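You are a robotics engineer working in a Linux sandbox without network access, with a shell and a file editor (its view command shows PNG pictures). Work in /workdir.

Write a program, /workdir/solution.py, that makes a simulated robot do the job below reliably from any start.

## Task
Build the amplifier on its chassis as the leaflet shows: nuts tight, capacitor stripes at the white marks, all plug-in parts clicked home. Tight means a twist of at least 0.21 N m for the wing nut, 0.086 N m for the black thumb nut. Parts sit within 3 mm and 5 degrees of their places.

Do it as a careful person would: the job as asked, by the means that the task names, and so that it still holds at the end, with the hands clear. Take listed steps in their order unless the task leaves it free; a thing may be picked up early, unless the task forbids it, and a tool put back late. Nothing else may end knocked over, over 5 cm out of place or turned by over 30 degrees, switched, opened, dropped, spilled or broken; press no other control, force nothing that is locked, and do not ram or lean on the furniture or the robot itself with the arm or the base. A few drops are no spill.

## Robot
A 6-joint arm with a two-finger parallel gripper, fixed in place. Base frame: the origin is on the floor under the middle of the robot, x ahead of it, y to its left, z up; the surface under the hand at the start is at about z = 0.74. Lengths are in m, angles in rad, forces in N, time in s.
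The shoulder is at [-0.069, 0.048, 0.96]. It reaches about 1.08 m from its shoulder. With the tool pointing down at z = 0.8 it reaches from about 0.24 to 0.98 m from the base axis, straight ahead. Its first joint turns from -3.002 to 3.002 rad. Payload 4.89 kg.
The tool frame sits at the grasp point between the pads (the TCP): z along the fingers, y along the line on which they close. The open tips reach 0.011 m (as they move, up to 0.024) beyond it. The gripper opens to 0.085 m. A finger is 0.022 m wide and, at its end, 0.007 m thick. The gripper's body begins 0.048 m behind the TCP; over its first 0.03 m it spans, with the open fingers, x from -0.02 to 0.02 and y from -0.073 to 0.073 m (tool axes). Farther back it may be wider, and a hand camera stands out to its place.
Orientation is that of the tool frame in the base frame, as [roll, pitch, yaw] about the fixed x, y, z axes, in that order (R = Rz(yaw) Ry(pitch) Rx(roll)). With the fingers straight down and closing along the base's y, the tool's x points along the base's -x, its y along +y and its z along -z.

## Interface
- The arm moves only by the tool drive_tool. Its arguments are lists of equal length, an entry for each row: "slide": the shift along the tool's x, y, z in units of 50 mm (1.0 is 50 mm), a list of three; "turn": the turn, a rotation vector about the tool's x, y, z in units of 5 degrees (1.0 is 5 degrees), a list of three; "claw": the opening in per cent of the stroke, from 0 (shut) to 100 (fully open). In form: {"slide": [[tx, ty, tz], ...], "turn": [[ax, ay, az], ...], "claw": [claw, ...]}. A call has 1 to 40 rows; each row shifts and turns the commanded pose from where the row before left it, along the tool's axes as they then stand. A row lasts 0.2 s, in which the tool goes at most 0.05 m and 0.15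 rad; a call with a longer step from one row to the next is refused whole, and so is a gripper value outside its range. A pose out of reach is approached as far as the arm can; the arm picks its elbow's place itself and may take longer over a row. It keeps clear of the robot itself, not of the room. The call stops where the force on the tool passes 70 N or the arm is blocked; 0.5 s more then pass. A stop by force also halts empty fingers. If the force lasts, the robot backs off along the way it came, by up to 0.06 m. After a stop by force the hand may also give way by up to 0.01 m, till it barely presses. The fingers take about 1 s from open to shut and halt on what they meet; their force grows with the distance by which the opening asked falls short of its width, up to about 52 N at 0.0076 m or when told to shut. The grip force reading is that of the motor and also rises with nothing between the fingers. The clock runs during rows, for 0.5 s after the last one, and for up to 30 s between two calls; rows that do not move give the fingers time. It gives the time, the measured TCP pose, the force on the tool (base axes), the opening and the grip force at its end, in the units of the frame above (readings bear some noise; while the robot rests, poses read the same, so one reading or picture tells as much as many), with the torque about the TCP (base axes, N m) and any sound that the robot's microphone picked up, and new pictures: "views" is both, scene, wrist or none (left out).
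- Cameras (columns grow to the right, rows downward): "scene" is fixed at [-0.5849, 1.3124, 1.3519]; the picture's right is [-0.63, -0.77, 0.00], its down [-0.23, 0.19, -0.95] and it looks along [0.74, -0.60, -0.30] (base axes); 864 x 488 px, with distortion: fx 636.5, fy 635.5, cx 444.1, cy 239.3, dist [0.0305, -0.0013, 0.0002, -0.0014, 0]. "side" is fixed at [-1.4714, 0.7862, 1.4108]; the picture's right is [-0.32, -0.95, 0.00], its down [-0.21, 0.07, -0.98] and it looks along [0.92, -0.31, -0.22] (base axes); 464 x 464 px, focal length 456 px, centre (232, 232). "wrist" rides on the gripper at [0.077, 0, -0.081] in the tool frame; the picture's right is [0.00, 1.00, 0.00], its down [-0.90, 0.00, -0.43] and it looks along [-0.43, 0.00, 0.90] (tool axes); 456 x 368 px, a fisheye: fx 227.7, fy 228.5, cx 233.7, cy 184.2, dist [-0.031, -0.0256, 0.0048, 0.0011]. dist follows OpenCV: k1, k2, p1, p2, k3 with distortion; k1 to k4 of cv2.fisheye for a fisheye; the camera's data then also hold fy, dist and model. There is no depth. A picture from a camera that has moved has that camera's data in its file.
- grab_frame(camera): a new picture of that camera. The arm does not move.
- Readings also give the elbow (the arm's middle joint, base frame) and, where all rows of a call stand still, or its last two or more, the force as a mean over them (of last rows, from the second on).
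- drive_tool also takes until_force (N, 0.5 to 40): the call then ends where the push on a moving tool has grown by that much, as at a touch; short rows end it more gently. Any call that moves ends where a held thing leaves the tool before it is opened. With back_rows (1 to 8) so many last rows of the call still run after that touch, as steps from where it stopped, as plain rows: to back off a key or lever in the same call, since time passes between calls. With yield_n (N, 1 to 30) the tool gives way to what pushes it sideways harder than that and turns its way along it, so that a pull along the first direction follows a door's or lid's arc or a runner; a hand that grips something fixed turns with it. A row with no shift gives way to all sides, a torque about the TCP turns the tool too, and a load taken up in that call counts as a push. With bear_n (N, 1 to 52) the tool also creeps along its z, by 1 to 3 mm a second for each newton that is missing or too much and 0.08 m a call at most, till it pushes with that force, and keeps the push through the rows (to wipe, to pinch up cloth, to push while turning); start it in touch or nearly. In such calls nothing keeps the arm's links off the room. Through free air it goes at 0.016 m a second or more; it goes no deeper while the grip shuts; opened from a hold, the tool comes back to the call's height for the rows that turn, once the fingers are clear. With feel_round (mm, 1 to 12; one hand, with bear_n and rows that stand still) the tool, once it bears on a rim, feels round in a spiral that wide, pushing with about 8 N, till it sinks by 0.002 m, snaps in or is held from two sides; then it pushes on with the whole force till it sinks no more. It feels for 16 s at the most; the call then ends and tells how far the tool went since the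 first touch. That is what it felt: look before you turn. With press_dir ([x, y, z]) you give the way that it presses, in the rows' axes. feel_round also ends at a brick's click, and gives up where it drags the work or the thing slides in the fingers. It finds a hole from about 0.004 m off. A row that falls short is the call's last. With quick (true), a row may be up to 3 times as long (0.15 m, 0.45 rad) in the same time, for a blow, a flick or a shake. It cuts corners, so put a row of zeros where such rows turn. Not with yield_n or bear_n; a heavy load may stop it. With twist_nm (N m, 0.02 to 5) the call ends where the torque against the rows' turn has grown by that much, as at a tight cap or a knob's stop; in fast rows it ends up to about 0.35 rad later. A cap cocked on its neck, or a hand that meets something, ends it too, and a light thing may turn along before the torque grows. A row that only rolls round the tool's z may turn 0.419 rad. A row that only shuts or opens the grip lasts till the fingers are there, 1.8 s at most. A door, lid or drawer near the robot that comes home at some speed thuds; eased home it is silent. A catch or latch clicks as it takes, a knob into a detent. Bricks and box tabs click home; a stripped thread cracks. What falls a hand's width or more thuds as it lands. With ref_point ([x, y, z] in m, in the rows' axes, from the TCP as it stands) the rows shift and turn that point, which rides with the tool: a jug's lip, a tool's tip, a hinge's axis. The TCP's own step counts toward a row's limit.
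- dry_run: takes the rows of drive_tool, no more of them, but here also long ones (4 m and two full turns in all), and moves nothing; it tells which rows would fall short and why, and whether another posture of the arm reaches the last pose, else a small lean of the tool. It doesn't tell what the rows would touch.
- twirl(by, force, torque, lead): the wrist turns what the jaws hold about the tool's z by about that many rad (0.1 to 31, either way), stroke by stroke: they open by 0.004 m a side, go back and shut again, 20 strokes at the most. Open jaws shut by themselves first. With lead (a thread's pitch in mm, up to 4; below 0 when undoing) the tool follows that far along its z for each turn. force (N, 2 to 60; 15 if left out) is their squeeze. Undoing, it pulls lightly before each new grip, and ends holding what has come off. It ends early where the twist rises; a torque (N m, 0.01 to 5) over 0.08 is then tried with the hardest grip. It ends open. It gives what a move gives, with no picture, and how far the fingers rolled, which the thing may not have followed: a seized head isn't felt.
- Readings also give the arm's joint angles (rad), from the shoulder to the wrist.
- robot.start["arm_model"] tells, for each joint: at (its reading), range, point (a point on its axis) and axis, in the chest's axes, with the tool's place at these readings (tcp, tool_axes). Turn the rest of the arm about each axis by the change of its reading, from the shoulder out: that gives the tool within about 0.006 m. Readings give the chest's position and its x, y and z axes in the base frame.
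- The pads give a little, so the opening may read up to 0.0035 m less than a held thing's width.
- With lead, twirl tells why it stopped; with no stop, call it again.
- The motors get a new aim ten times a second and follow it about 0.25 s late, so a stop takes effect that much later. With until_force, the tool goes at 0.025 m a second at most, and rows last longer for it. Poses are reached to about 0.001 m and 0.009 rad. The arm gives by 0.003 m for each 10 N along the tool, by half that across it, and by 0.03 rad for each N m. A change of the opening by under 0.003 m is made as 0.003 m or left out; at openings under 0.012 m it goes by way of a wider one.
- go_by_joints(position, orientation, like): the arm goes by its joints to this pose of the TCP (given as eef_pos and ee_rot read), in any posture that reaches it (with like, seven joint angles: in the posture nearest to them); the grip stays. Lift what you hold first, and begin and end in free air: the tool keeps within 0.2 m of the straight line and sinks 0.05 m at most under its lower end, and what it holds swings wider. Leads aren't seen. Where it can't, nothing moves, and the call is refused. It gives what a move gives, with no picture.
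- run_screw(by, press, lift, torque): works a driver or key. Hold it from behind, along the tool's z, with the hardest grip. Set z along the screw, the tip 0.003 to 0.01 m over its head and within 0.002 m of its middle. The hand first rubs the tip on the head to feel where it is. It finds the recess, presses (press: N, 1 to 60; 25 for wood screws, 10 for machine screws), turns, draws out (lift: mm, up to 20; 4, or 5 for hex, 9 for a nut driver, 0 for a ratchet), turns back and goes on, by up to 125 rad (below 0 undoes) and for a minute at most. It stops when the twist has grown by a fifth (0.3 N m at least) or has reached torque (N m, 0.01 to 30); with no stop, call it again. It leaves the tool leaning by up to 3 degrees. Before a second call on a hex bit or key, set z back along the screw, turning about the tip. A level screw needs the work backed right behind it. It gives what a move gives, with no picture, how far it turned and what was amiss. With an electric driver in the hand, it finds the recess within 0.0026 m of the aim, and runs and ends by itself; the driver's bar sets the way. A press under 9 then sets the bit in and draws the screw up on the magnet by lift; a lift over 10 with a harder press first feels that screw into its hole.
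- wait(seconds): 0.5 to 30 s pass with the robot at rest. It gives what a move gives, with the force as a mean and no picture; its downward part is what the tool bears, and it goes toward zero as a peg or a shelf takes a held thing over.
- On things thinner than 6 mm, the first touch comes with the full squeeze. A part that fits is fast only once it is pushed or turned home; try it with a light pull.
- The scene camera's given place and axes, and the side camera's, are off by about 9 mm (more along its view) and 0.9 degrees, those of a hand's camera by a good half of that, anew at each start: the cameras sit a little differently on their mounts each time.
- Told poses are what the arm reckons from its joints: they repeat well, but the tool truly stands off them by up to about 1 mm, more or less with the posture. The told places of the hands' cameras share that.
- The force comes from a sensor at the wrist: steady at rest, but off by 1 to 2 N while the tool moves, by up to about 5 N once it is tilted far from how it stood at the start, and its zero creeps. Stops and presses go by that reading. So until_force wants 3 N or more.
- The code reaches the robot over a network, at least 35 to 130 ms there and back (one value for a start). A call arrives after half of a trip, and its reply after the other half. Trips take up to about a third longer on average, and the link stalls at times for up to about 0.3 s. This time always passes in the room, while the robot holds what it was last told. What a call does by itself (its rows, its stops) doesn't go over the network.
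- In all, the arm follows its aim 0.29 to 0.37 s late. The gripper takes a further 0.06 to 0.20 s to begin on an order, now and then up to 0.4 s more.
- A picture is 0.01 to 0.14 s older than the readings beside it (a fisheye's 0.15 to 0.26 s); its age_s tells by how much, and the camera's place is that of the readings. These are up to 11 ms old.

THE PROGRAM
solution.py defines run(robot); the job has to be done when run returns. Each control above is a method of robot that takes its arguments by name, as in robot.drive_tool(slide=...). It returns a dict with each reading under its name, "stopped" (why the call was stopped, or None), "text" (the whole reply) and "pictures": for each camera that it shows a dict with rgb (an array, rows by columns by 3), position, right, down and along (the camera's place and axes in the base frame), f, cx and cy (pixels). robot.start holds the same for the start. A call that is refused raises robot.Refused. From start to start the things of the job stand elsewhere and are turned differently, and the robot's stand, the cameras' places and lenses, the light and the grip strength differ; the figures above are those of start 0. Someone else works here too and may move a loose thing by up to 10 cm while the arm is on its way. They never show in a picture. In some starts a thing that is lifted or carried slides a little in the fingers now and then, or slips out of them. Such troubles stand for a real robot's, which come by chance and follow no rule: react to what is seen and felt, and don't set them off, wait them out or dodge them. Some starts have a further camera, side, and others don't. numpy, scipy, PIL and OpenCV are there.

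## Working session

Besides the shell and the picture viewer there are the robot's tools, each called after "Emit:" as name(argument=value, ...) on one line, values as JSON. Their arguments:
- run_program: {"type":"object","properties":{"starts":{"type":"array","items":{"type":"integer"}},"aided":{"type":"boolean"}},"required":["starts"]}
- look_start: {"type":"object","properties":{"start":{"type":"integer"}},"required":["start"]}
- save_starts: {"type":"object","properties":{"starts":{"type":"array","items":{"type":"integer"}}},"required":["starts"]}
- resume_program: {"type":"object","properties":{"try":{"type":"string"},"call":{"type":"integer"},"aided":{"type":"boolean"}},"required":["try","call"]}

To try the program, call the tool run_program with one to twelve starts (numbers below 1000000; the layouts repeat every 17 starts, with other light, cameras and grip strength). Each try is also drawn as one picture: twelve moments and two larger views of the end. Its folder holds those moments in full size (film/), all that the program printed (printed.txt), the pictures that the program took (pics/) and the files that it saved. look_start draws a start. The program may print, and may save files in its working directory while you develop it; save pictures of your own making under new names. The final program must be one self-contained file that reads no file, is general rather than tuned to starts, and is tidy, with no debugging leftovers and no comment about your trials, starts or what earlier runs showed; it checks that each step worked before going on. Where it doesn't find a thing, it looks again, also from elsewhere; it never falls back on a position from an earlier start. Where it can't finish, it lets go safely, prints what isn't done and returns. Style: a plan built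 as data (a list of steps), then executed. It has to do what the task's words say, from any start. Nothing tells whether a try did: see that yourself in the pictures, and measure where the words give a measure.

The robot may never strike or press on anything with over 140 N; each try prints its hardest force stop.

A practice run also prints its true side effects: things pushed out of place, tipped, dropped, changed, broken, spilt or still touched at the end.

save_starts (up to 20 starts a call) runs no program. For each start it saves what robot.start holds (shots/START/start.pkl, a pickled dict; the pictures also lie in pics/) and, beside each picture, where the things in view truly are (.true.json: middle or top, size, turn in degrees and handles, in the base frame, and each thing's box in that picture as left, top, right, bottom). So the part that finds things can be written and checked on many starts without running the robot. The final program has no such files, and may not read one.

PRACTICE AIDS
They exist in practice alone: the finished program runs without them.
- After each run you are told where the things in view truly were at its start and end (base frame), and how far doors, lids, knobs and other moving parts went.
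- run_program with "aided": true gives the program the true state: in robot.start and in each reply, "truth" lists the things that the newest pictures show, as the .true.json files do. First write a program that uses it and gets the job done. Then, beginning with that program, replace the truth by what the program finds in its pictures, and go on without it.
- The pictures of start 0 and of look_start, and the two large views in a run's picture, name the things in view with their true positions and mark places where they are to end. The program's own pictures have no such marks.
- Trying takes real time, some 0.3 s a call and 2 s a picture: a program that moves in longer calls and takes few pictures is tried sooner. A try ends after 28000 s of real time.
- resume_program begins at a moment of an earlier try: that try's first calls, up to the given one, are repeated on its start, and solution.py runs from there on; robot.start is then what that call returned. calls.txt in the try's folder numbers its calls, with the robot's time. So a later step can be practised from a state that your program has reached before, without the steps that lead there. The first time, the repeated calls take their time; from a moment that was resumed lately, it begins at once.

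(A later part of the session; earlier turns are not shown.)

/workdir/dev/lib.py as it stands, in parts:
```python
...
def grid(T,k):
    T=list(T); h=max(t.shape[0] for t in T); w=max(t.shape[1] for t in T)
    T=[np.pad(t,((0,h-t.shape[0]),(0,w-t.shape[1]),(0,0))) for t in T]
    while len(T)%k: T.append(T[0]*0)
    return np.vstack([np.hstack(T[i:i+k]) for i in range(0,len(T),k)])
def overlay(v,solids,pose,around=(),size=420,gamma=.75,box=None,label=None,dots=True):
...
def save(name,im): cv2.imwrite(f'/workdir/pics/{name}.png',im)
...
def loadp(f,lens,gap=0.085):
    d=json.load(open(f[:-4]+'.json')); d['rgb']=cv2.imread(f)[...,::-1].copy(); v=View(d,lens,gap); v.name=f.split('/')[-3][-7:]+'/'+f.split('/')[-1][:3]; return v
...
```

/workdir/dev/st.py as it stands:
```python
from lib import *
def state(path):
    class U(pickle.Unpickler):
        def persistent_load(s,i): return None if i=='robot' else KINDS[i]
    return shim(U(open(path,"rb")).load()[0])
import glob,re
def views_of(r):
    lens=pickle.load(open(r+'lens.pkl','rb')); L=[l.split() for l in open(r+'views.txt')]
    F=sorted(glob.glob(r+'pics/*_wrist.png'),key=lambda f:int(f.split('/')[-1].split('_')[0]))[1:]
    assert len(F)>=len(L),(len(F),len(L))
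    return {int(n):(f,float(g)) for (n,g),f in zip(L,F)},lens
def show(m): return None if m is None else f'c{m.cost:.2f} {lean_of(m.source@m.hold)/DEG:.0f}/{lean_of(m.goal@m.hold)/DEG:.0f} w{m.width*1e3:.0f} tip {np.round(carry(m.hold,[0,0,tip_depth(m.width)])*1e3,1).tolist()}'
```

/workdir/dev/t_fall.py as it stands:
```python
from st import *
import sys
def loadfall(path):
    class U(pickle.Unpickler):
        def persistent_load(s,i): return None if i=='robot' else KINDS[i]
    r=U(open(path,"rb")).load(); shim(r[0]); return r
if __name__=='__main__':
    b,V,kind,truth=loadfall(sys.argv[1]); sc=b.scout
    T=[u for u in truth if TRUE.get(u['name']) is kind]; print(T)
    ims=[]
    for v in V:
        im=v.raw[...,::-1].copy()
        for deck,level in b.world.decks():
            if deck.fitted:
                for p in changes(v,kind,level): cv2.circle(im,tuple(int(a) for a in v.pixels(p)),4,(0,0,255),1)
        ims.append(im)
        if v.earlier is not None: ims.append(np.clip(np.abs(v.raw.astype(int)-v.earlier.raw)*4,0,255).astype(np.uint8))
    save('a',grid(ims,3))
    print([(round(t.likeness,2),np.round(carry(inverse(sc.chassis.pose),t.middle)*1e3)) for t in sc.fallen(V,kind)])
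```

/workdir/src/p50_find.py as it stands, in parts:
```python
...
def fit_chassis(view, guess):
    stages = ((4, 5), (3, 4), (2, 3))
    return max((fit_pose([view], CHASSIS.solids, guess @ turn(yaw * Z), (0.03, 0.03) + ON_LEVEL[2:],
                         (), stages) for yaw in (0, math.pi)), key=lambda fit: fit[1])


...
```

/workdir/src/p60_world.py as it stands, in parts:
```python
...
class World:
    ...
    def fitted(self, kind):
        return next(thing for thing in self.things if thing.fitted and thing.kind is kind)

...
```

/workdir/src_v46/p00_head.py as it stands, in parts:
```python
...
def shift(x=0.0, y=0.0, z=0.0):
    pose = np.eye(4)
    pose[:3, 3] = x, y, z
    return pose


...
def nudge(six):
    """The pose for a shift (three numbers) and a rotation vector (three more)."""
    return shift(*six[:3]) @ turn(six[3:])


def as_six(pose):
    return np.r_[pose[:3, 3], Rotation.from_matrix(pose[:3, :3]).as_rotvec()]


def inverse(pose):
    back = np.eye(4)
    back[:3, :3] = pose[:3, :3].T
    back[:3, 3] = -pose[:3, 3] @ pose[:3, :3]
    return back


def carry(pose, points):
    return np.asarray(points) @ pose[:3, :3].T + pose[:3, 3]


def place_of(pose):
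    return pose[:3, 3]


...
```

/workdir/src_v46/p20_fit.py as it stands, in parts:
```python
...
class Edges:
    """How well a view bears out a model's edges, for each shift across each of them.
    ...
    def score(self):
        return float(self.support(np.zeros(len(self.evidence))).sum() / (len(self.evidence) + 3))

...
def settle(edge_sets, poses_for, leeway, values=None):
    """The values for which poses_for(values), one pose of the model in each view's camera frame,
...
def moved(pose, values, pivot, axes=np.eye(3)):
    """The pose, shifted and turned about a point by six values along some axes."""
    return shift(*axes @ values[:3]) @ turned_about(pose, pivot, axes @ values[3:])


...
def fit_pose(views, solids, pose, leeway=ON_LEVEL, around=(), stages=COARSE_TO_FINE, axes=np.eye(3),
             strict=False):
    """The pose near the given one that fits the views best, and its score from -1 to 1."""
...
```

```bash
cd /workdir && grep -vE "heard|hover|base" runs/050_start99/log.txt | sed -n '/== ring/,$p' | cut -c1-170 | head -60; echo; sed -n '/^1257 /,/^1459 /p' runs/050_start105/log.txt | grep -E "!!|examine|take|hold|base|FALL" | cut -c1-170
```

```text
89 == ring transformer on the pad clock 184 real 221
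99  examine ring transformer->ring transformer merit 0.66 at [-356.5, 180.5, 14.9] moved [3.0, 1.3, -0.0] z [-0.0, -0.0, 1.0]  | true ansformer d[3.2, -3.8, -1.9] tilt 0
99  take cost -1.00 lean 0/0 w58 tip [0.0, 0.0, 6.0]
112   hold [0.9, -0.4, 0.1] [-0.0, -0.0, -0.0] 0.03 [-6.5, -1.5, 7.1] [-1.9, -4.0, -0.0] 0.44 | true ansformer d[-0.9, -3.1, -0.9] tilt 0
112 !! Setback: the ring transformer has slid in the fingers.
125   sink 0.0:-0 -1.8:-0 -3.0:-0 -3.9:-0 -5.2:-0 -6.0:-0 -6.0:-0 -7.9:-0 -8.9:-0 F [-0.3, 0.5, -3.3]
128 == ring transformer on the pad clock 263 real 284
138  examine ring transformer->ring transformer merit 0.60 at [-352.9, 175.6, 14.9] moved [-0.9, -6.9, 4.4] z [-0.0, 0.0, 1.0]  | true ansformer d[3.4, -4.9, -1.9] tilt 0
138  take cost -1.00 lean 0/0 w58 tip [0.0, 0.0, 6.0]
147   stop: stopped in row 4: the held thing left the tool; the commande [-0.4, 0.4, -0.5] 0.0473
147 !! Setback: the arm stopped: stopped in row 4: the held thing left the tool; the commanded pose is now the measured one.
148 == ring transformer on the pad clock 310 real 317
158   FALL at [-353.7, 176.0, 76.1] truly [([-354.5, 176.7, 16.9], 0)]
164  examine ring transformer->ring transformer merit 0.57 at [-348.8, 179.3, 10.9] moved [5.7, 3.6, -4.1] z [0.1, 0.1, 1.0]  | true ansformer d[5.9, -2.1, -6.0] tilt 0
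164  take cost -0.90 lean 7/15 w58 tip [2.3, 0.0, 6.5]
183   sink -1.0:-0 -1.8:-0 -2.8:-0 -3.9:-0 -5.0:-0 -5.3:2 -5.3:5 F [-0.9, -0.2, 2.4]
193  examine ring transformer->ring transformer merit 0.61 at [-232.3, 138.5, 10.4] moved [0.8, -4.9, -4.1] z [-0.0, -0.0, 1.0]  | true ansformer d[2.3, -4.9, -6.5] tilt 
193  take cost -0.94 lean 2/0 w58 tip [0.0, 0.0, 6.0]
206   hold [-1.1, -0.2, -0.1] [-0.0, 0.0, -0.0] 0.01 [-9.1, -1.4, 3.5] [-1.8, -6.9, -0.1] 0.46 | true ansformer d[-0.4, -1.7, -5.3] tilt 2
206 !! Setback: the ring transformer has slid in the fingers.
217   sink -1.1:-0 -1.8:-0 -3.4:0 -4.3:-0 -5.1:0 -6.1:-0 -6.2:2 F [-0.2, -0.0, -0.7]
220 == ring transformer on the pad clock 460 real 447
230  examine ring transformer->ring transformer merit 0.63 at [-227.4, 135.3, 10.2] moved [0.7, -6.6, 0.4] z [0.0, 0.1, 1.0]  | true ansformer d[4.5, -2.6, -6.7] tilt 0
230  take cost -0.88 lean 5/0 w58 tip [0.0, 0.0, 6.0]
243   hold [-1.2, -0.1, -0.1] [-0.0, 0.0, -0.0] -0.06 [-8.2, -1.4, 4.7] [-1.7, 0.9, 0.0] 0.40 | true ansformer d[0.9, -0.6, -5.4] tilt 5
243 !! Setback: the ring transformer has slid in the fingers.
255   sink -1.3:0 -2.3:-0 -3.1:0 -4.3:0 -5.3:0 -6.2:0 -7.3:1 -7.4:3 F [0.0, -0.2, -0.5]
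258 !! FAILED ring transformer on the pad
258 == main board on the studs clock 535 real 509
268  enter 3 views main board [] 1s
268  examine main board->main board merit 0.36 at [329.7, 231.2, 13.0] moved [0.9, 2.4, -0.0] z [-0.0, -0.0, 1.0] DOUBT | true ain board d[0.0, -3.0, -1.9] tilt 0
286  enter 9 views main board [] 2s
286  enter 9 views main board [] 0s
292  enter 3 views main board [] 1s
292  examine main board->main board merit 0.34 at [330.2, 230.2, 13.0] moved [-0.4, -1.0, 0.0] z [-0.0, -0.0, 1.0] DOUBT | true ain board d[-0.3, -4.0, -1.9] tilt 0
340  enter 24 views main board [(0.45, [340.7, 238.7, 13.0])] 4s
346  enter 3 views main board [(0.44, [327.7, 227.8, 13.0])] 1s
346  examine main board->main board merit 0.27 at [340.7, 238.7, 13.0] moved [0.0, 0.0, 0.0] z [0.0, 0.0, 1.0] DOUBT | true ain board d[13.1, -5.3, -1.9] tilt 0
352  enter 3 views main board [(0.43, [338.7, 238.3, 13.0])] 1s
352  examine main board->main board merit 0.45 at [332.2, 233.0, 13.0] moved [6.9, 0.6, -0.0] z [-0.0, 0.0, 1.0] DOUBT | true ain board d[3.1, -3.4, -1.9] tilt 0
352  enter 24 views main board [] 0s
358  enter 3 views main board [] 1s
358  examine main board->main board merit 0.47 at [332.5, 232.5, 13.0] moved [-8.5, 0.2, -0.0] z [-0.0, 0.0, 1.0] DOUBT | true ain board d[2.9, -3.9, -1.9] tilt 0
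364  enter 3 views main board [] 1s
364  examine main board->main board merit 0.35 at [331.7, 232.3, 13.0] moved [-0.7, 0.4, -0.0] z [-0.0, 0.0, 1.0] DOUBT | true ain board d[2.2, -3.6, -1.9] tilt 0
364 !! Setback: no main board is to be seen with room to grip it.
365 == main board on the studs clock 758 real 682
387  enter 9 views main board [] 2s
387  enter 9 views main board [] 0s
393  examine main board->main board merit 0.50 at [330.1, 228.2, 13.0] moved [-4.0, -1.8, -0.0] z [0.0, 0.0, 1.0]  | true ain board d[-1.8, -5.3, -1.9] tilt 0
393  take cost -0.98 lean 0/0 w20 tip [-15.0, -0.0, 5.0]
406   hold [2.7, -3.2, 0.2] [0.1, -0.4, -0.4] 0.04 [5.7, -3.3, 0.3] [0.0, -0.5, -0.3] 0.52 | true ain board d[2.8, -2.3, -1.4] tilt 0
406 !! Setback: the main board has slid in the fingers.
416   sink -1.6:0 -2.1:0 -3.6:0 -4.0:0 -5.2:1 -5.2:3 F [-0.5, 0.5, 2.0]
419 == main board on the studs clock 873 real 776
429  enter 3 views main board [] 1s
429  examine main board->main board merit 0.31 at [336.1, 226.1, 13.0] moved [2.8, -5.2, 0.0] z [-0.0, 0.0, 1.0] DOUBT | true ain board d[-1.0, -5.0, -1.9] tilt 0
447  enter 9 views main board [] 3s
447  enter 9 views main board [] 0s
453  enter 3 views main board [] 1s

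1257 !! Setback: the arm stopped: TEST DROP: the held thing left the tool.
1268   FALL at [71.0, -56.7, 99.8] truly [([24.1, -119.3, 7.6], 90), ([156.1, -155.4, 7.6], 90)]
1274  examine amplifier card->amplifier card merit -0.20 at [23.5, -118.0, 7.1] moved [-9.9, -4.2, -22.0] z [1.0, -0.0, -0.0] DOUBT 
1287   FALL at [71.0, -56.7, 99.8] truly [([24.1, -119.3, 7.6], 90), ([156.1, -155.4, 7.6], 90), ([-49.9, -151.2, 7.6], 90)]
1294  examine amplifier card->amplifier card merit -0.72 at [400.5, 28.4, 18.1] moved [4.0, -2.2, 11.0] z [1.0, -0.0, -0.0] DOUBT | true rol board d[2.9, 18.7, 2.5] tilt 
1350  examine amplifier card->amplifier card merit 0.95 at [-50.2, -150.0, 7.1] moved [0.6, 0.1, 0.0] z [1.0, -0.0, 0.0]  | true fier card d[1.2, 0.2, -0.5] tilt 90
1350  take cost -0.85 lean 0/0 w38 tip [2.0, 0.0, 30.0]
1377  examine amplifier card->amplifier card merit 0.94 at [137.8, 192.0, 7.9] moved [1.0, 3.2, 0.3] z [1.0, -0.0, 0.0]  | true fier card d[0.4, -0.5, 0.3] tilt 90
1377  take cost -0.08 lean 30/60 w38 tip [6.7, 0.0, 27.4]
1389   hold [-0.2, 0.2, 0.6] [0.0, 0.0, -0.2] 0.57 [-0.9, 0.3, 1.7] [0.2, 1.4, -0.1] 0.57 | true fier card d[0.7, 0.6, 0.4] tilt 0
1389   base [-1.8, -0.2, 0.0] -0.05
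1389 !! Setback: the main board is not where it was.
1413  examine amplifier card->amplifier card merit 0.85 at [137.9, 193.2, 7.1] moved [0.5, 0.6, -0.5] z [1.0, 0.0, -0.0]  | true fier card d[0.5, 0.4, -0.5] tilt 90
1413  take cost -0.09 lean 30/60 w38 tip [6.7, 0.0, 27.4]
1425   hold [0.7, 0.3, 0.0] [0.1, 0.0, -0.4] 0.36 [0.1, 0.3, 0.6] [0.5, 8.1, -0.0] 0.43 | true fier card d[-0.3, 1.3, -0.3] tilt 4
1425   base [-2.6, -1.1, 0.0] -0.22
1425 !! Setback: the main board is not where it was.
1448  examine amplifier card->amplifier card merit 0.72 at [137.4, 193.7, 7.1] moved [0.2, 1.2, -0.5] z [1.0, 0.0, -0.0]  | true fier card d[1.0, -0.0, -0.5] tilt 90
1448  take cost -0.09 lean 30/60 w38 tip [6.7, 0.0, 27.4]
1458 !! Setback: the arm stopped: stopped in row 12: the held thing left the tool; the commanded pose is now the measured one.
1459 !! FAILED left amplifier card
```

```bash
cd /workdir && grep -h stock runs/050_start*/log.txt | cut -c1-90; grep -E "^(98[4-9]|99[01])\b" runs/050_start97/calls.txt | cut -c1-260; ls runs/050_start100/st07*.pkl runs/050_start100/st08*.pkl; cd dev; python - <<'E'
from t_fall import *
for a in ('97/ex0870','97/ex0982','100/ex0852','101/ex0947','105/ex0856'):
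    b,V,t,p0,truth=loadfall(f'/workdir/runs/050_start{a}.pkl'); B=b.world.fitted(BOARD).pose
    B2,f=fit_pose(V,BOARD.solids,B)
    print(a,(carry(inverse(B2)@t.pose,[(0,0,0),(0,0,.032)])*1e3).round(1).tolist(),round(f,2))
r='/workdir/runs/050_start99/'; F,lens=views_of(r)
b=state(r+sorted(f for f in os.listdir(r) if f.startswith('st0'))[0]); C=b.scout.chassis.pose
N=[n for n in F if n<=36]; print(N)
V=[loadp(F[n][0],lens) for n in N]
print(as_six(lens.error)*1e3,as_six(C))
G=[V[1]]+V[11:]
save('a',grid([overlay(v,CHASSIS.solids,C,size=300) for v in G]+[cv2.resize(cv2.imread(f)[:,:420],(300,300)) for f in sorted(glob.glob('/workdir/runs/050_start105/o1[34]*base*'))[:2]],4))
E
```

```text
35 stock 119 s level 0.2 mount [3.7, -2.2, -4.0, -6.6, 0.1, 7.0] [('chassis', 1.0), ('leaf
35 stock 128 s level 0.2 mount [0.8, -4.0, 1.0, -5.5, 3.4, -1.3] [('chassis', 1.0), ('leaf
35 stock 119 s level 0.0 mount [3.2, -3.5, -6.9, 9.4, 8.7, -1.7] [('chassis', 1.0), ('leaf
35 stock 114 s level 0.1 mount [-0.7, 0.9, 3.9, 0.9, -0.1, 4.8] [('chassis', 1.0), ('leafl
35 stock 118 s level -0.1 mount [-2.1, -6.3, 2.5, -2.2, 3.4, -6.1] [('chassis', 1.0), ('le
35 stock 124 s level -0.6 mount [1.4, -5.9, -2.8, -5.9, -1.8, 1.2] [('chassis', 1.0), ('le
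35 stock 87 s level 0.4 mount [0.9, 2.8, 2.8, 0.4, 0.3, 4.1] [('chassis', 1.0), ('leaflet'
35 stock 115 s level -0.4 mount [4.5, -4.0, -4.9, 3.5, -0.7, -0.0] [('chassis', 1.0), ('le
35 stock 123 s level 0.5 mount [3.8, -4.9, -10.4, -10.0, 11.1, -3.3] [('chassis', 1.0), ('
35 stock 132 s level 0.2 mount [-1.1, -1.4, -6.8, 1.6, 3.0, 15.2] [('chassis', 1.0), ('lea
35 stock 117 s level 0.5 mount [1.6, 1.5, 6.0, -1.0, 6.2, 7.8] [('chassis', 1.0), ('leafle
35 stock 122 s level -1.9 mount [-2.0, 2.4, 1.5, -10.4, 15.0, -5.4] [('chassis', 1.0), ('l
984 1768.1 s grab_frame
985 1769.0 s drive_tool
986 1771.9 s drive_tool
987 1773.3 s drive_tool
988 1774.7 s drive_tool
989 1776.0 s drive_tool
990 1777.4 s drive_tool
991 1778.6 s drive_tool
runs/050_start100/st0785.pkl
runs/050_start100/st0846.pkl
97/ex0870 [[-49.4, -19.1, 15.0], [-81.3, -18.9, 11.9]] 0.44
97/ex0982 [[-81.2, -19.1, 11.9], [-49.3, -19.1, 14.9]] 0.42
100/ex0852 [[-49.3, -18.9, 15.2], [-81.1, -19.1, 11.8]] 0.46
101/ex0947 [[-49.4, -19.1, 15.4], [-81.3, -19.4, 12.2]] 0.29
105/ex0856 [[-50.5, -19.5, 12.4], [-82.4, -18.8, 15.4]] 0.38
[3, 5, 7, 9, 11, 13, 15, 17, 19, 21, 23, 25, 27, 29, 31, 33, 35]
[ -2.0011   2.3908   1.4543 -10.4309  15.0033  -5.3707] [ 0.4174  0.4114  0.7381 -0.      0.     -0.7767]
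```

View /workdir/pics/a.png

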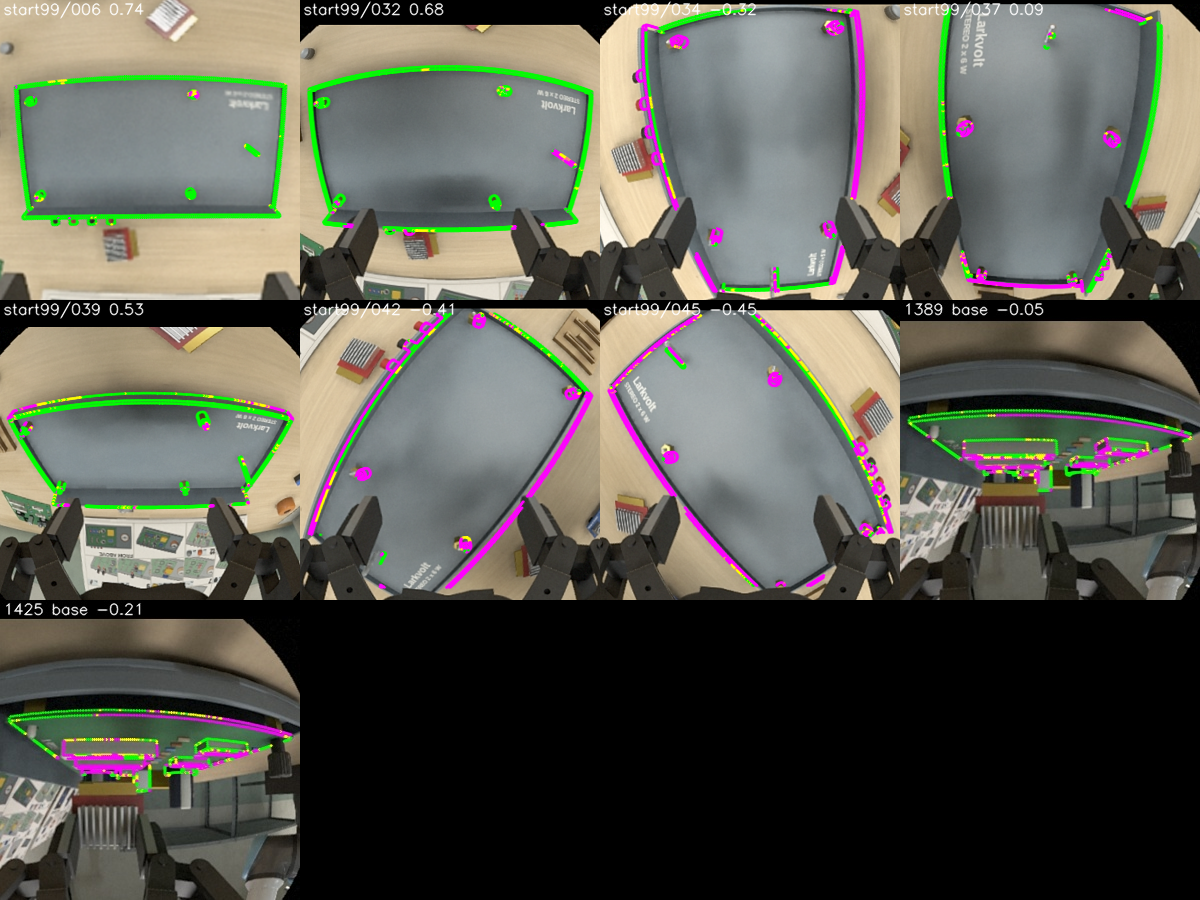

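```bash
cd /workdir/dev && cp -r ../src ../src_v47 && cat > t_cal.py <<'E'
from st import *
import lib
def fl(lens,views,pose,stages):
    lee=[0.005]*3+[0.02]*3+[0.01,0.01,0.005,1e-6,1e-6,0.1]
    for scale,reach in stages:
        def poses_for(t): return [inverse(v.told@lens.error@nudge(t[:6]))@moved(pose,t[6:],place_of(pose)) for v in views]
        x=settle([Edges(v,CHASSIS.solids,pose,(),scale,reach,spacing=5) for v in views],poses_for,lee)
        pose,lens.error=moved(pose,x[6:],place_of(pose)),lens.error@nudge(x[:6])
    return pose
A=((2,4),(1.5,3),(1,3),(1,2)); B=((6,5),(4,5),(3,4))+A
rng=np.random.default_rng(0)
for s in sys.argv[1:]:
    r=f'/workdir/runs/050_start{s}/'; F,lens=views_of(r); b=state(r+sorted(f for f in os.listdir(r) if f.startswith('st0'))[0]); C=b.scout.chassis.pose
    N=[n for n in F if n<=36]; V=[loadp(F[n][0],lens) for n in N]; G=[V[1]]+V[11:]; good=lens.error
    for k in range(3):
        e0=np.eye(4) if k==0 else good@nudge(rng.normal(size=6)*[.006,.006,.009,.014,.014,.014])
        out=[]
        for st in (A,B):
            lens.error=e0; P,_=fit_chassis(G[0],shift(0,0,.74-C[2,3])@C); P=fl(lens,G,P,st)
            sc=[Edges(v,CHASSIS.solids,P).score() for v in G]; out.append(f'min {min(sc):.2f} lvl {(P[2,3]-.74)*1e3:.1f}')
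        print(s,k,out,(as_six(lens.error)*1e3).round(1),flush=True)
E
time python t_cal.py 99 95 105 & 
cd /workdir; grep -h -A12 "== .* amplifier card" runs/05*/log.txt runs/048*/log.txt | grep -E "take|base" | awk '$2=="take"{l=$6} $2=="base"{print l,$NF}' | sort | awk '{a[$1]=a[$1]" "$2} END{for(k in a) print k,a[k]}'; wait
```

```text
60/30  0.21 0.24
40/60  0.39
58/15  0.48
45/45  0.27 0.40
30/60  -0.22 0.11 0.24 0.29 0.30 0.32 0.33 0.34 0.35 0.35 0.36 0.37 0.38 0.38 0.38 0.39 0.41 0.42 0.42 0.42 0.44 0.47 0.49 0.49 0.50 0.51 0.51 0.57
99 0 ['min -0.45 lvl -1.8', 'min 0.65 lvl -0.4'] [ 2.   5.6  1.7 -9.6  9.1  2.5]
99 1 ['min 0.65 lvl -0.4', 'min 0.65 lvl -0.4'] [ 2.   5.6  1.7 -9.6  9.1  2.5]
99 2 ['min 0.65 lvl -0.4', 'min 0.65 lvl -0.4'] [ 2.   5.6  1.7 -9.6  9.1  2.5]
95 0 ['min 0.64 lvl -0.4', 'min 0.63 lvl -0.4'] [ 4.5 -4.  -4.9  3.5 -0.8 -0. ]
95 1 ['min -0.60 lvl -0.7', 'min 0.63 lvl -0.4'] [ 4.5 -4.  -4.9  3.5 -0.8 -0. ]
95 2 ['min 0.63 lvl -0.4', 'min 0.63 lvl -0.4'] [ 4.5 -4.  -4.9  3.5 -0.8 -0. ]
105 0 ['min 0.50 lvl -0.6', 'min 0.50 lvl -0.6'] [ 1.4 -5.9 -2.8 -6.  -1.8  1.2]
105 1 ['min 0.50 lvl -0.6', 'min 0.50 lvl -0.6'] [ 1.4 -5.9 -2.8 -6.  -1.8  1.2]
105 2 ['min 0.50 lvl -0.6', 'min 0.50 lvl -0.6'] [ 1.4 -5.9 -2.8 -6.  -1.8  1.2]
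real	0m20.526s
user	0m20.176s
sys	0m0.392s
```

```bash
cd /workdir; ls; wc -l src/*.py; cat src/p80*.py
```

```text
data
dev
pics
runs
shots
solution.py
src
src_v41
src_v42
src_v43
src_v44
src_v45
src_v46
src_v47
start0
    88 src/p00_head.py
    49 src/p05_hand.py
   173 src/p10_solid.py
   289 src/p20_fit.py
   179 src/p30_models.py
   159 src/p40_arm.py
   318 src/p50_find.py
   367 src/p60_world.py
    66 src/p70_pilot.py
   349 src/p75_scout.py
   198 src/p80_handler.py
   251 src/p90_job.py
  2486 total
# ---------------------------------------------------------------- handling parts

STIFFNESS = 3000
# How far a part is expected to sit from where it was gripped, and how far it may slide (tool axes).
IN_HAND = (0.0015, 0.0005, 0.0005, 0.004, 0.005, 0.01)
SLIDING = (0.005, 0.0005, 0.005, 0.02, 0.25, 0.02)


class Handler:
    """Takes parts up, lowers them by feel and lets them go."""

    def __init__(self, pilot, scout):
        self.pilot, self.scout = pilot, scout
        self.arm, self.world, self.planner = pilot.arm, pilot.world, pilot.planner
        self.move = None
        self.unloaded = 0.0

    @property
    def held_pose(self):
        return self.arm.pose @ inverse(self.pilot.hold)

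    @property
    def push(self):
        return self.arm.force[2] - self.unloaded

    @property
    def snapped(self):
        return 'snap' in self.arm.heard

    def holds(self):
        width = self.move.width
        return max(0.0012, width - 0.004) < self.arm.gap < width + 0.002 and not self.arm.lost

    def choose(self, kind, goal, leans):
        """A part, its views, its first move to a goal, and how often it is put down on the way.

        That is None for a move that merely gets it out of a fix. A fallen part is put down once
        and looked at anew, unless it is too flat to be picked up more often than need be.
        """
        order = (0, 1, 2) if self.scout.fall is None or kind in (BOARD, PAD, DISC) else (1, 2, 0)
        for thing, views in self.scout.find(kind):
            for stops in order:
                if move := self.planner.route(thing, goal, leans, stops):
                    return thing, views, move, stops
            if move := self.planner.way_out(thing):
                return thing, views, move, None
        raise Setback(f'no {kind.name} is to be seen with room to grip it')

    def fetch(self, kind, goal, leans):
        """Takes a part so that it can go to a goal, if need be after turning or moving it."""
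        for _ in range(6):
            thing, views, move, stops = self.choose(kind, goal, leans)
            self.take(thing, move, views)
            if stops == 0:
                return
            self.set_down(move.goal)
            if stops is None:
                self.scout.lose_track(thing)
        raise Setback(f'the {kind.name} cannot be taken so that it fits')

    def take(self, thing, move, views):
        thing.pose, self.move = move.source, move
        self.pilot.travel(above(thing.pose @ move.hold, HOVER), move.opening)
        last = self.arm.look()
        self.scout.refit(thing, views + [last])
        fit = Edges(last, thing.kind.solids, thing.pose, self.world.around(thing)).score()
        if fit < -0.4 or length(as_six(inverse(move.source) @ thing.pose)[3:]) > 20 * DEG:
            raise Setback(f'the {thing.kind.name} does not lie as it did')
        tool = thing.pose @ move.hold
        self.pilot.go([above(tool, HOVER)])
        try:
            self.pilot.hold = self.close_on(thing, tool)
        except Setback:
            self.world.snags.append(tool)
            self.scout.lose_track(thing)
            raise
        self.world.things.remove(thing)
        self.pilot.held, thing.handled = thing, True
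        self.scout.fall, self.world.snags = None, []
        self.pilot.go([above(self.arm.aim, HOVER)], pace=0.02, rest=1)

    def close_on(self, thing, tool):
        """Goes down to a pose of the tool, grips and lifts a little. Returns the hold."""
        free = self.pilot.go_warily(above(tool, 0.004))
        unloaded = self.arm.force[2]
        if not (free and self.arm.follow([tool], pace=0.002, rest=2)):
            raise Setback(f'the fingers met something over the {thing.kind.name}')
        # The pads centre and square the part; along them, it stays where it was.
        hold = self.move.hold @ nudge(as_six(inverse(tool) @ self.arm.pose) * (1, 0, 1, 0, 1, 0))
        self.arm.grip(self.move.width - thing.kind.squeeze)
        self.arm.follow([], rest=3, loaded=True)
        if self.holds():
            self.arm.follow([above(self.arm.aim, 0.005)], pace=0.002, rest=3, loaded=True)
        if self.holds():
            if unloaded - self.arm.force[2] < 8:
                return hold
            self.arm.follow([tool], pace=0.002, rest=1)
        self.arm.grip(self.move.opening)
        raise Setback(f'the {thing.kind.name} does not come up in the fingers')

    def measure_hold(self, view):
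        """Corrects the hold by a view, and returns the part's pose."""
        part, axes = self.pilot.held, view.tool[:3, :3]
        if not self.holds():
            raise Setback(f'the {part.kind.name} has left the fingers')
        expected = view.tool @ inverse(self.pilot.hold)
        around = self.world.scene(place_of(expected), within=0.15)
        pose, fit = fit_pose([view], part.kind.solids, expected, IN_HAND, around, axes=axes)
        slid, better = fit_pose([view], part.kind.solids, expected, SLIDING, around, WIDE_TO_FINE, axes)
        before, after = (view.pixels(carry(either, part.kind.corners)) for either in (pose, slid))
        if better > fit + 0.25 and lengths(after - before).max() > 2:
            self.pilot.hold = inverse(slid) @ view.tool
            raise Setback(f'the {part.kind.name} has slid in the fingers')
        self.pilot.hold = inverse(pose) @ view.tool
        return pose

    def sink(self, depth, limit, step):
        """Goes down in steps till a snap or a push over the limit, or for a depth through free air."""
        self.arm.follow([], rest=3)
        self.unloaded, self.arm.heard = self.arm.force[2], ''
        floor = self.arm.pose[2, 3] - depth
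        for _ in range(int((depth + 2 * limit / STIFFNESS) / step) + 3):
            self.pilot.go([above(self.arm.aim, -step)], rest=3, loaded=True)
            if self.snapped or self.push > limit or self.arm.pose[2, 3] < floor:
                break

    def ease(self):
        """Takes all but a light touch off what the hand presses on."""
        for _ in range(3):
            if self.push > 5:
                self.arm.follow([above(self.arm.aim, (self.push - 3) / STIFFNESS)], pace=0.004, rest=3, loaded=True)

    def feel_round(self, force):
        """Rubs the held part on the rim that it rests on, till it drops in."""
        self.ease()
        self.arm.follow([], rest=1, bear_n=force, feel_round=3, press_dir=(-self.arm.aim[2, :3]).tolist())
        self.arm.follow([], rest=3, loaded=True)

    def withdraw(self):
        self.pilot.go([above(self.arm.aim, 0.004)], pace=0.002)
        self.pilot.go([above(self.arm.aim, HOVER)], pace=0.02, rest=1)

    def let_go(self):
        """Releases the held part where it is, and returns it."""
        self.ease()
        part = self.pilot.held
        part.pose, part.likeness, part.merit = self.held_pose, 2.0, None
        self.arm.grip(self.move.opening)
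        self.pilot.held = None
        self.world.add(part)
        self.withdraw()
        return part

    def set_down(self, pose):
        tool = pose @ self.pilot.hold
        self.pilot.travel(above(tool, HOVER))
        if self.pilot.go_warily(above(tool, 0.005)):
            self.sink(0.008, 2, 0.001)
        else:
            self.unloaded = self.arm.force[2]
        self.let_go()

    def press(self, part, top, limit, step, rubs=()):
        """Presses with the shut finger tips on a part whose top is to come to a point, till it snaps.

        If it does not, the tips drag it by each of some shifts.
        """
        tool, rolls, room = self.planner.rolls_over(top, 0, part)
        best = (np.minimum(room, 0.003) - 0.0002 * np.abs(rolls)).argmax()
        if room[best] < 0:
            raise Setback(f'there is no room to press the {part.kind.name}')
        proud = max(0, part.kind.highest(part.pose) - top[2]) + 0.003
        tool = above(tool @ turn(rolls[best] * Z), proud)
        self.pilot.travel(above(tool, 0.025), 0.0)
        self.arm.grip(0)
        self.pilot.go_warily(tool)
        self.sink(proud + 0.002, limit, step)
        for rub in rubs:
            if not self.snapped:
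                self.pilot.go([shift(*rub) @ self.arm.aim], pace=0.001, rest=3, loaded=True)
        self.ease()
        self.withdraw()
        if not self.snapped:
            self.scout.lose_track(part)
            raise Setback(f'the {part.kind.name} does not click home')

    def recover(self):
        """Gets the hand clear after a setback, and puts back what it still holds."""
        empty = self.arm.lost or self.arm.gap < self.arm.claw / 100 * STROKE + 0.0015
        if self.pilot.held and empty:
            self.pilot.held, self.scout.fall = None, place_of(self.arm.pose)
        lifted = above(self.arm.aim, 0.06)
        free = self.arm.kinematics.joints(lifted) is None or self.pilot.go_warily(lifted, 14)
        if self.pilot.held and free:
            self.set_down(self.move.source)
        elif self.pilot.held:
            self.unloaded = self.arm.force[2]
            self.let_go()
```

```bash
cd /workdir; cat src/p90*.py
```

```text
# ---------------------------------------------------------------- fitting parts

PITCH = 0.8 * MM
# Pushes (N): by the pads' friction, with the open tips on a part's ledge, and with the shut tips.
PUSH_IN_GRIP, PUSH_ON_LEDGE, PUSH_WITH_TIPS = 31, 46, 50


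@dataclass
class Wrench:
    """How the fingers turn a nut: their gap on it, shut on it and clear of it, the height of their
    tips over its base, and the twist to reach (N m), which is well over what counts as tight."""
    width: float
    squeeze: float
    opening: float
    height: float
    twist: float


WRENCHES = {WING_NUT: Wrench(0.0035, 0.0, 0.039, 0.0105, 0.32),
            THUMB_NUT: Wrench(0.0156, 0.006, 0.0205, 0.013, 0.12)}


@dataclass
class Step:
    """A part goes to a seat in the frame of a base. Heights over the seat (mm): at entry, it would
    meet a rim if it were off; at rest, it comes to bear if it is not."""
    name: str
    method: str
    kind: Kind
    base: Kind
    seat: np.ndarray
    entry: float
    rest: float = 0.0
    lean: float = 0.02


class Builder:
    """Carries out steps. Each method ends with the part fitted, or raises a Setback."""

    def __init__(self, robot, plan):
        counts = {step.kind: sum(other.kind is step.kind for other in plan) for step in plan}
        self.pilot = Pilot(robot)
        self.scout = Scout(self.pilot, counts)
        self.handler = Handler(self.pilot, self.scout)
        self.arm, self.world, self.planner = self.pilot.arm, self.pilot.world, self.pilot.planner

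    def do(self, step):
        base = self.world.fitted(step.base)
        self.scout.record_assembly()
        self.handler.fetch(step.kind, above(base.pose @ step.seat, step.rest * MM), (0, step.lean))
        part, seat = self.pilot.held, inverse(base.pose) @ above(self.handler.move.goal, -step.rest * MM)
        getattr(self, step.method)(step, base, seat)
        if step.kind is not WING_NUT:
            part.pose = base.pose @ seat
        part.fitted = True

    def line_up(self, step, base, seat):
        """Holds the part over its seat and measures both in one picture. Returns the seat's pose."""
        self.pilot.travel(above(base.pose @ seat @ self.pilot.hold, max(step.entry + 5, 20) * MM))
        self.arm.follow([], rest=1)
        view = self.arm.look()
        held = (step.kind.solids, self.handler.measure_hold(view))
        pose, fit = fit_pose([view], base.kind.solids, base.pose,
                             around=[held, *self.world.scene(base.middle, [base], 0.2)])
        if fit < 0:
            raise Setback(f'the {base.kind.name} is not where it was')
        self.world.move_assembly(base, pose)
        self.arm.go_exactly(above(base.pose @ seat @ self.pilot.hold, (step.entry + 2) * MM))
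        return base.pose @ seat

    def height_over(self, goal):
        """How high the held part is over its goal, in millimetres."""
        return (self.handler.held_pose[2, 3] - goal[2, 3]) / MM

    def bring_in(self, step, base, seat):
        """Lowers the held part over its bolt or pins, till it rests."""
        goal, highest = self.line_up(step, base, seat), step.rest + min(3.0, 0.55 * (step.entry - step.rest))
        self.handler.sink((step.entry - step.rest + 6) * MM, 4, 0.002)
        if highest < self.height_over(goal) < step.entry + 1.5:
            self.handler.feel_round(8)
        if not step.rest - 3 < self.height_over(goal) < highest:
            raise Setback(f'the {step.kind.name} stopped {self.height_over(goal):.1f} mm over its seat')
        return goal

    def lay(self, step, base, seat):
        self.bring_in(step, base, seat)
        self.handler.let_go()

    def plug(self, step, base, seat):
        """Pushes a part in. Only one that has passed its socket's rim gets more than a grip's push."""
        goal, handler = self.line_up(step, base, seat), self.handler

        def on_rim():
            return not handler.snapped and self.height_over(goal) > step.entry - 2.5

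        handler.sink((step.entry + 3) * MM, PUSH_IN_GRIP, 0.002)
        if on_rim():
            handler.feel_round(PUSH_IN_GRIP)
        handler.ease()
        if on_rim() or not handler.snapped and self.height_over(goal) < -1:
            raise Setback(f'the {step.kind.name} stopped {self.height_over(goal):.1f} mm over its seat')
        if step.kind is CONTROL and not handler.snapped:
            handler.sink(0.003, PUSH_ON_LEDGE, 0.002)
            if not handler.snapped:
                raise Setback('the control board does not click home')
        part = handler.let_go()
        if not handler.snapped:
            handler.press(part, np.r_[goal[:2, 3], step.kind.highest(goal)], PUSH_WITH_TIPS, 0.002)

    def clip_in(self, step, base, seat):
        """Lays a fuse on its clips and presses it in. One that lies on an end stop is rubbed off it."""
        goal = self.line_up(step, base, seat)
        self.handler.sink((step.entry + 2 - step.rest) * MM, 1.5, 0.001)
        fuse, top = self.handler.let_go(), np.r_[FUSE.middle_at(goal)[:2], FUSE.highest(goal)]
        rubs = np.outer((2, -4, 5, -6, 3), goal[:3, 2]) * MM
        self.handler.press(fuse, top, 20, 0.001, rubs)

    def screw_on(self, step, base, seat):
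        goal = self.bring_in(step, base, seat)
        nut = self.handler.let_go()
        nut.pose[2, 3] = goal[2, 3]
        wrench, thread = WRENCHES[nut.kind], step.rest * MM / PITCH * math.tau
        turned, tight = self.tighten(nut, wrench, thread)
        self.arm.grip(wrench.opening)
        self.handler.withdraw()
        if not tight or turned < 0.7 * thread:
            trouble = Setback if turned < 1 else Impasse
            raise trouble(f'the {nut.kind.name} is not home and tight after {turned / math.tau:.1f} turns')

    def stroke(self, nut, wrench):
        """The tool's pose on the seated nut, and the widest span of rolls, half a turn at most."""
        tips = place_of(nut.pose) + (wrench.height + tip_depth(wrench.width) - tip_depth(wrench.opening)) * Z
        tool, rolls, room = self.planner.rolls_over(tips, wrench.opening, nut)
        spans = [(rolls[first], rolls[last]) for first, last in itertools.combinations(range(len(rolls)), 2)
                 if rolls[last] - rolls[first] < math.pi + 0.01 and room[first:last + 1].min() > 0]
        if not spans:
            raise Setback(f'there is no room to turn the {nut.kind.name}')
        return tool, *max(spans, key=lambda span: span[1] - span[0] - 0.01 * abs(span[0] + span[1]))

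    def tighten(self, nut, wrench, thread):
        """Turns a nut down a thread (rad) by strokes. Returns how far it went and whether it is tight.

        A quick stroke ends where the twist rises. That takes the load off, so the twist is then
        built up again in small steps, till it lasts, or has often peaked far over its mark.
        """
        arm, (tool, first, last) = self.arm, self.stroke(nut, wrench)

        def roll_of(pose):
            return heading((inverse(tool) @ pose)[:3, 0])

        def on_nut():
            return above(tool, max(0, thread - turned) * PITCH / math.tau) @ turn(roll * Z)

        def rolled(angle):
            return [arm.aim @ turn(angle * part * Z) for part in (0.5, 1)]

        roll = first + (roll_of(nut.pose) - first) % math.pi * (nut.kind is WING_NUT)
        turned, wary, peaks = 0.0, 0, 0
        self.pilot.travel(above(on_nut(), 0.03), wrench.opening)
        if not self.pilot.go_warily(on_nut()):
            return turned, False
        slack = arm.steady_twist()
        arm.grip(wrench.squeeze)
        for _ in range(250):
            if abs(arm.gap - wrench.width) > 0.003 or turned > 1.6 * thread:
                break
            if wary:
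                arm.follow(rolled(min(last - roll, 0.08))[1:], rest=1, loaded=True)
            else:
                arm.follow(rolled(last - roll), pace=0.12, rest=1, loaded=True, twist_nm=wrench.twist)
            turned, roll = turned + roll_of(arm.pose) - roll, roll_of(arm.pose)
            nut.pose = nut.pose @ turn((roll_of(nut.pose) - roll) * Z)
            snug = 'torque' in (arm.stopped or '') or arm.twist - slack > 0.55 * wrench.twist
            if wary and arm.twist - slack > 1.5 * wrench.twist:
                peaks += 1
                if peaks > 5 or arm.steady_twist() - slack > wrench.twist:
                    return turned, True
            wary = 4 if snug else max(0, wary - 1)
            if roll > last - 0.03:
                arm.grip(wrench.opening)
                back, roll = first - roll, first
                if not arm.follow([*rolled(back), on_nut()], pace=0.12):
                    break
                arm.grip(wrench.squeeze)
        return turned, False

    def attempt(self, action, *arguments, times=6):
        """Repeats an action that meets with setbacks, and returns whether it came off."""
        for _ in range(times):
            try:
                action(*arguments)
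                return True
            except Setback as setback:
                print(f'Setback: {setback}.')
            except Impasse as impasse:
                print(f'Giving up: {impasse}.')
                return False
            for _ in range(3):
                try:
                    self.handler.recover()
                    break
                except Setback as setback:
                    print(f'Setback while clearing up: {setback}.')
            else:
                return False
        return False

    def leave(self):
        """Lets go of what may still be held, as low as can be, and takes the hand clear."""
        if self.pilot.held:
            self.pilot.go_warily(above(self.arm.aim, self.world.level - self.arm.aim[2, 3]))
            self.arm.grip(self.handler.move.opening)
        self.arm.follow([above(self.arm.aim, max(0, HIGH - 0.06 - self.arm.aim[2, 3]))], pace=0.02, rest=2)


# ---------------------------------------------------------------- the job, as the leaflet shows it

def at(x, y, z, stance=UPRIGHT):
    return shift(x * MM, y * MM, z * MM) @ stance


PLAN = [
    Step('rubber pad on the bolt', 'lay', PAD, CHASSIS, at(BOLT_X, 0, 8), entry=45, rest=2),
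    Step('ring transformer on the pad', 'lay', RING, CHASSIS, at(BOLT_X, 0, 12), entry=41),
    Step('clamp disc on the transformer', 'lay', DISC, CHASSIS, at(BOLT_X, 0, 42), entry=11, rest=2),
    Step('wing nut', 'screw_on', WING_NUT, CHASSIS, at(BOLT_X, 0, 46), entry=7.3, rest=5),
    Step('main board on the studs', 'lay', BOARD, CHASSIS, at(BOARD_X, 0, 20), entry=9, lean=LEAN_LIMIT),
    Step('back thumb nut', 'screw_on', THUMB_NUT, CHASSIS, at(BOARD_X - 96, 61, 22), entry=7.3, rest=5),
    Step('front thumb nut', 'screw_on', THUMB_NUT, CHASSIS, at(BOARD_X + 96, -61, 22), entry=7.3, rest=5),
    Step('back fuse', 'clip_in', FUSE, BOARD, at(-50, -19, 12.2, X_UP), entry=4.5, rest=2.6),
    Step('front fuse', 'clip_in', FUSE, BOARD, at(-50, -41, 12.2, X_UP), entry=4.5, rest=2.6),
    Step('relay', 'plug', RELAY, BOARD, at(-66, 28, 2), entry=6),
    Step('fuse cover', 'plug', COVER, BOARD, at(-66, -30, 2.5), entry=10),
    Step('back capacitor', 'plug', CAPACITOR, BOARD, at(-15, 40, 2.5), entry=8.5),
    Step('front capacitor', 'plug', CAPACITOR, BOARD, at(-15, -40, 2.5), entry=8.5),
    Step('left amplifier card', 'plug', CARD, BOARD, at(30, 30, 2.5), entry=8.5, lean=LEAN_LIMIT),
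    Step('right amplifier card', 'plug', CARD, BOARD, at(68, 30, 2.5), entry=8.5, lean=LEAN_LIMIT),
    Step('control board', 'plug', CONTROL, BOARD, at(46, -34, 2.5), entry=5),
    Step('left grey knob', 'plug', GREY_KNOB, CONTROL, at(POTS[0], 0, 21.3), entry=10),
    Step('middle grey knob', 'plug', GREY_KNOB, CONTROL, at(POTS[1], 0, 21.3), entry=10),
    Step('orange knob', 'plug', ORANGE_KNOB, CONTROL, at(POTS[2], 0, 21.3), entry=10),
]


def run(robot):
    builder, left = Builder(robot, PLAN), list(PLAN)
    if builder.attempt(builder.scout.take_stock, times=2):
        while left and builder.attempt(builder.do, left[0]):
            print(f'Done: {left.pop(0).name}.')
    builder.leave()
    print('Not done: ' + ', '.join(step.name for step in left) + '.' if left else 'The amplifier is built.')
```

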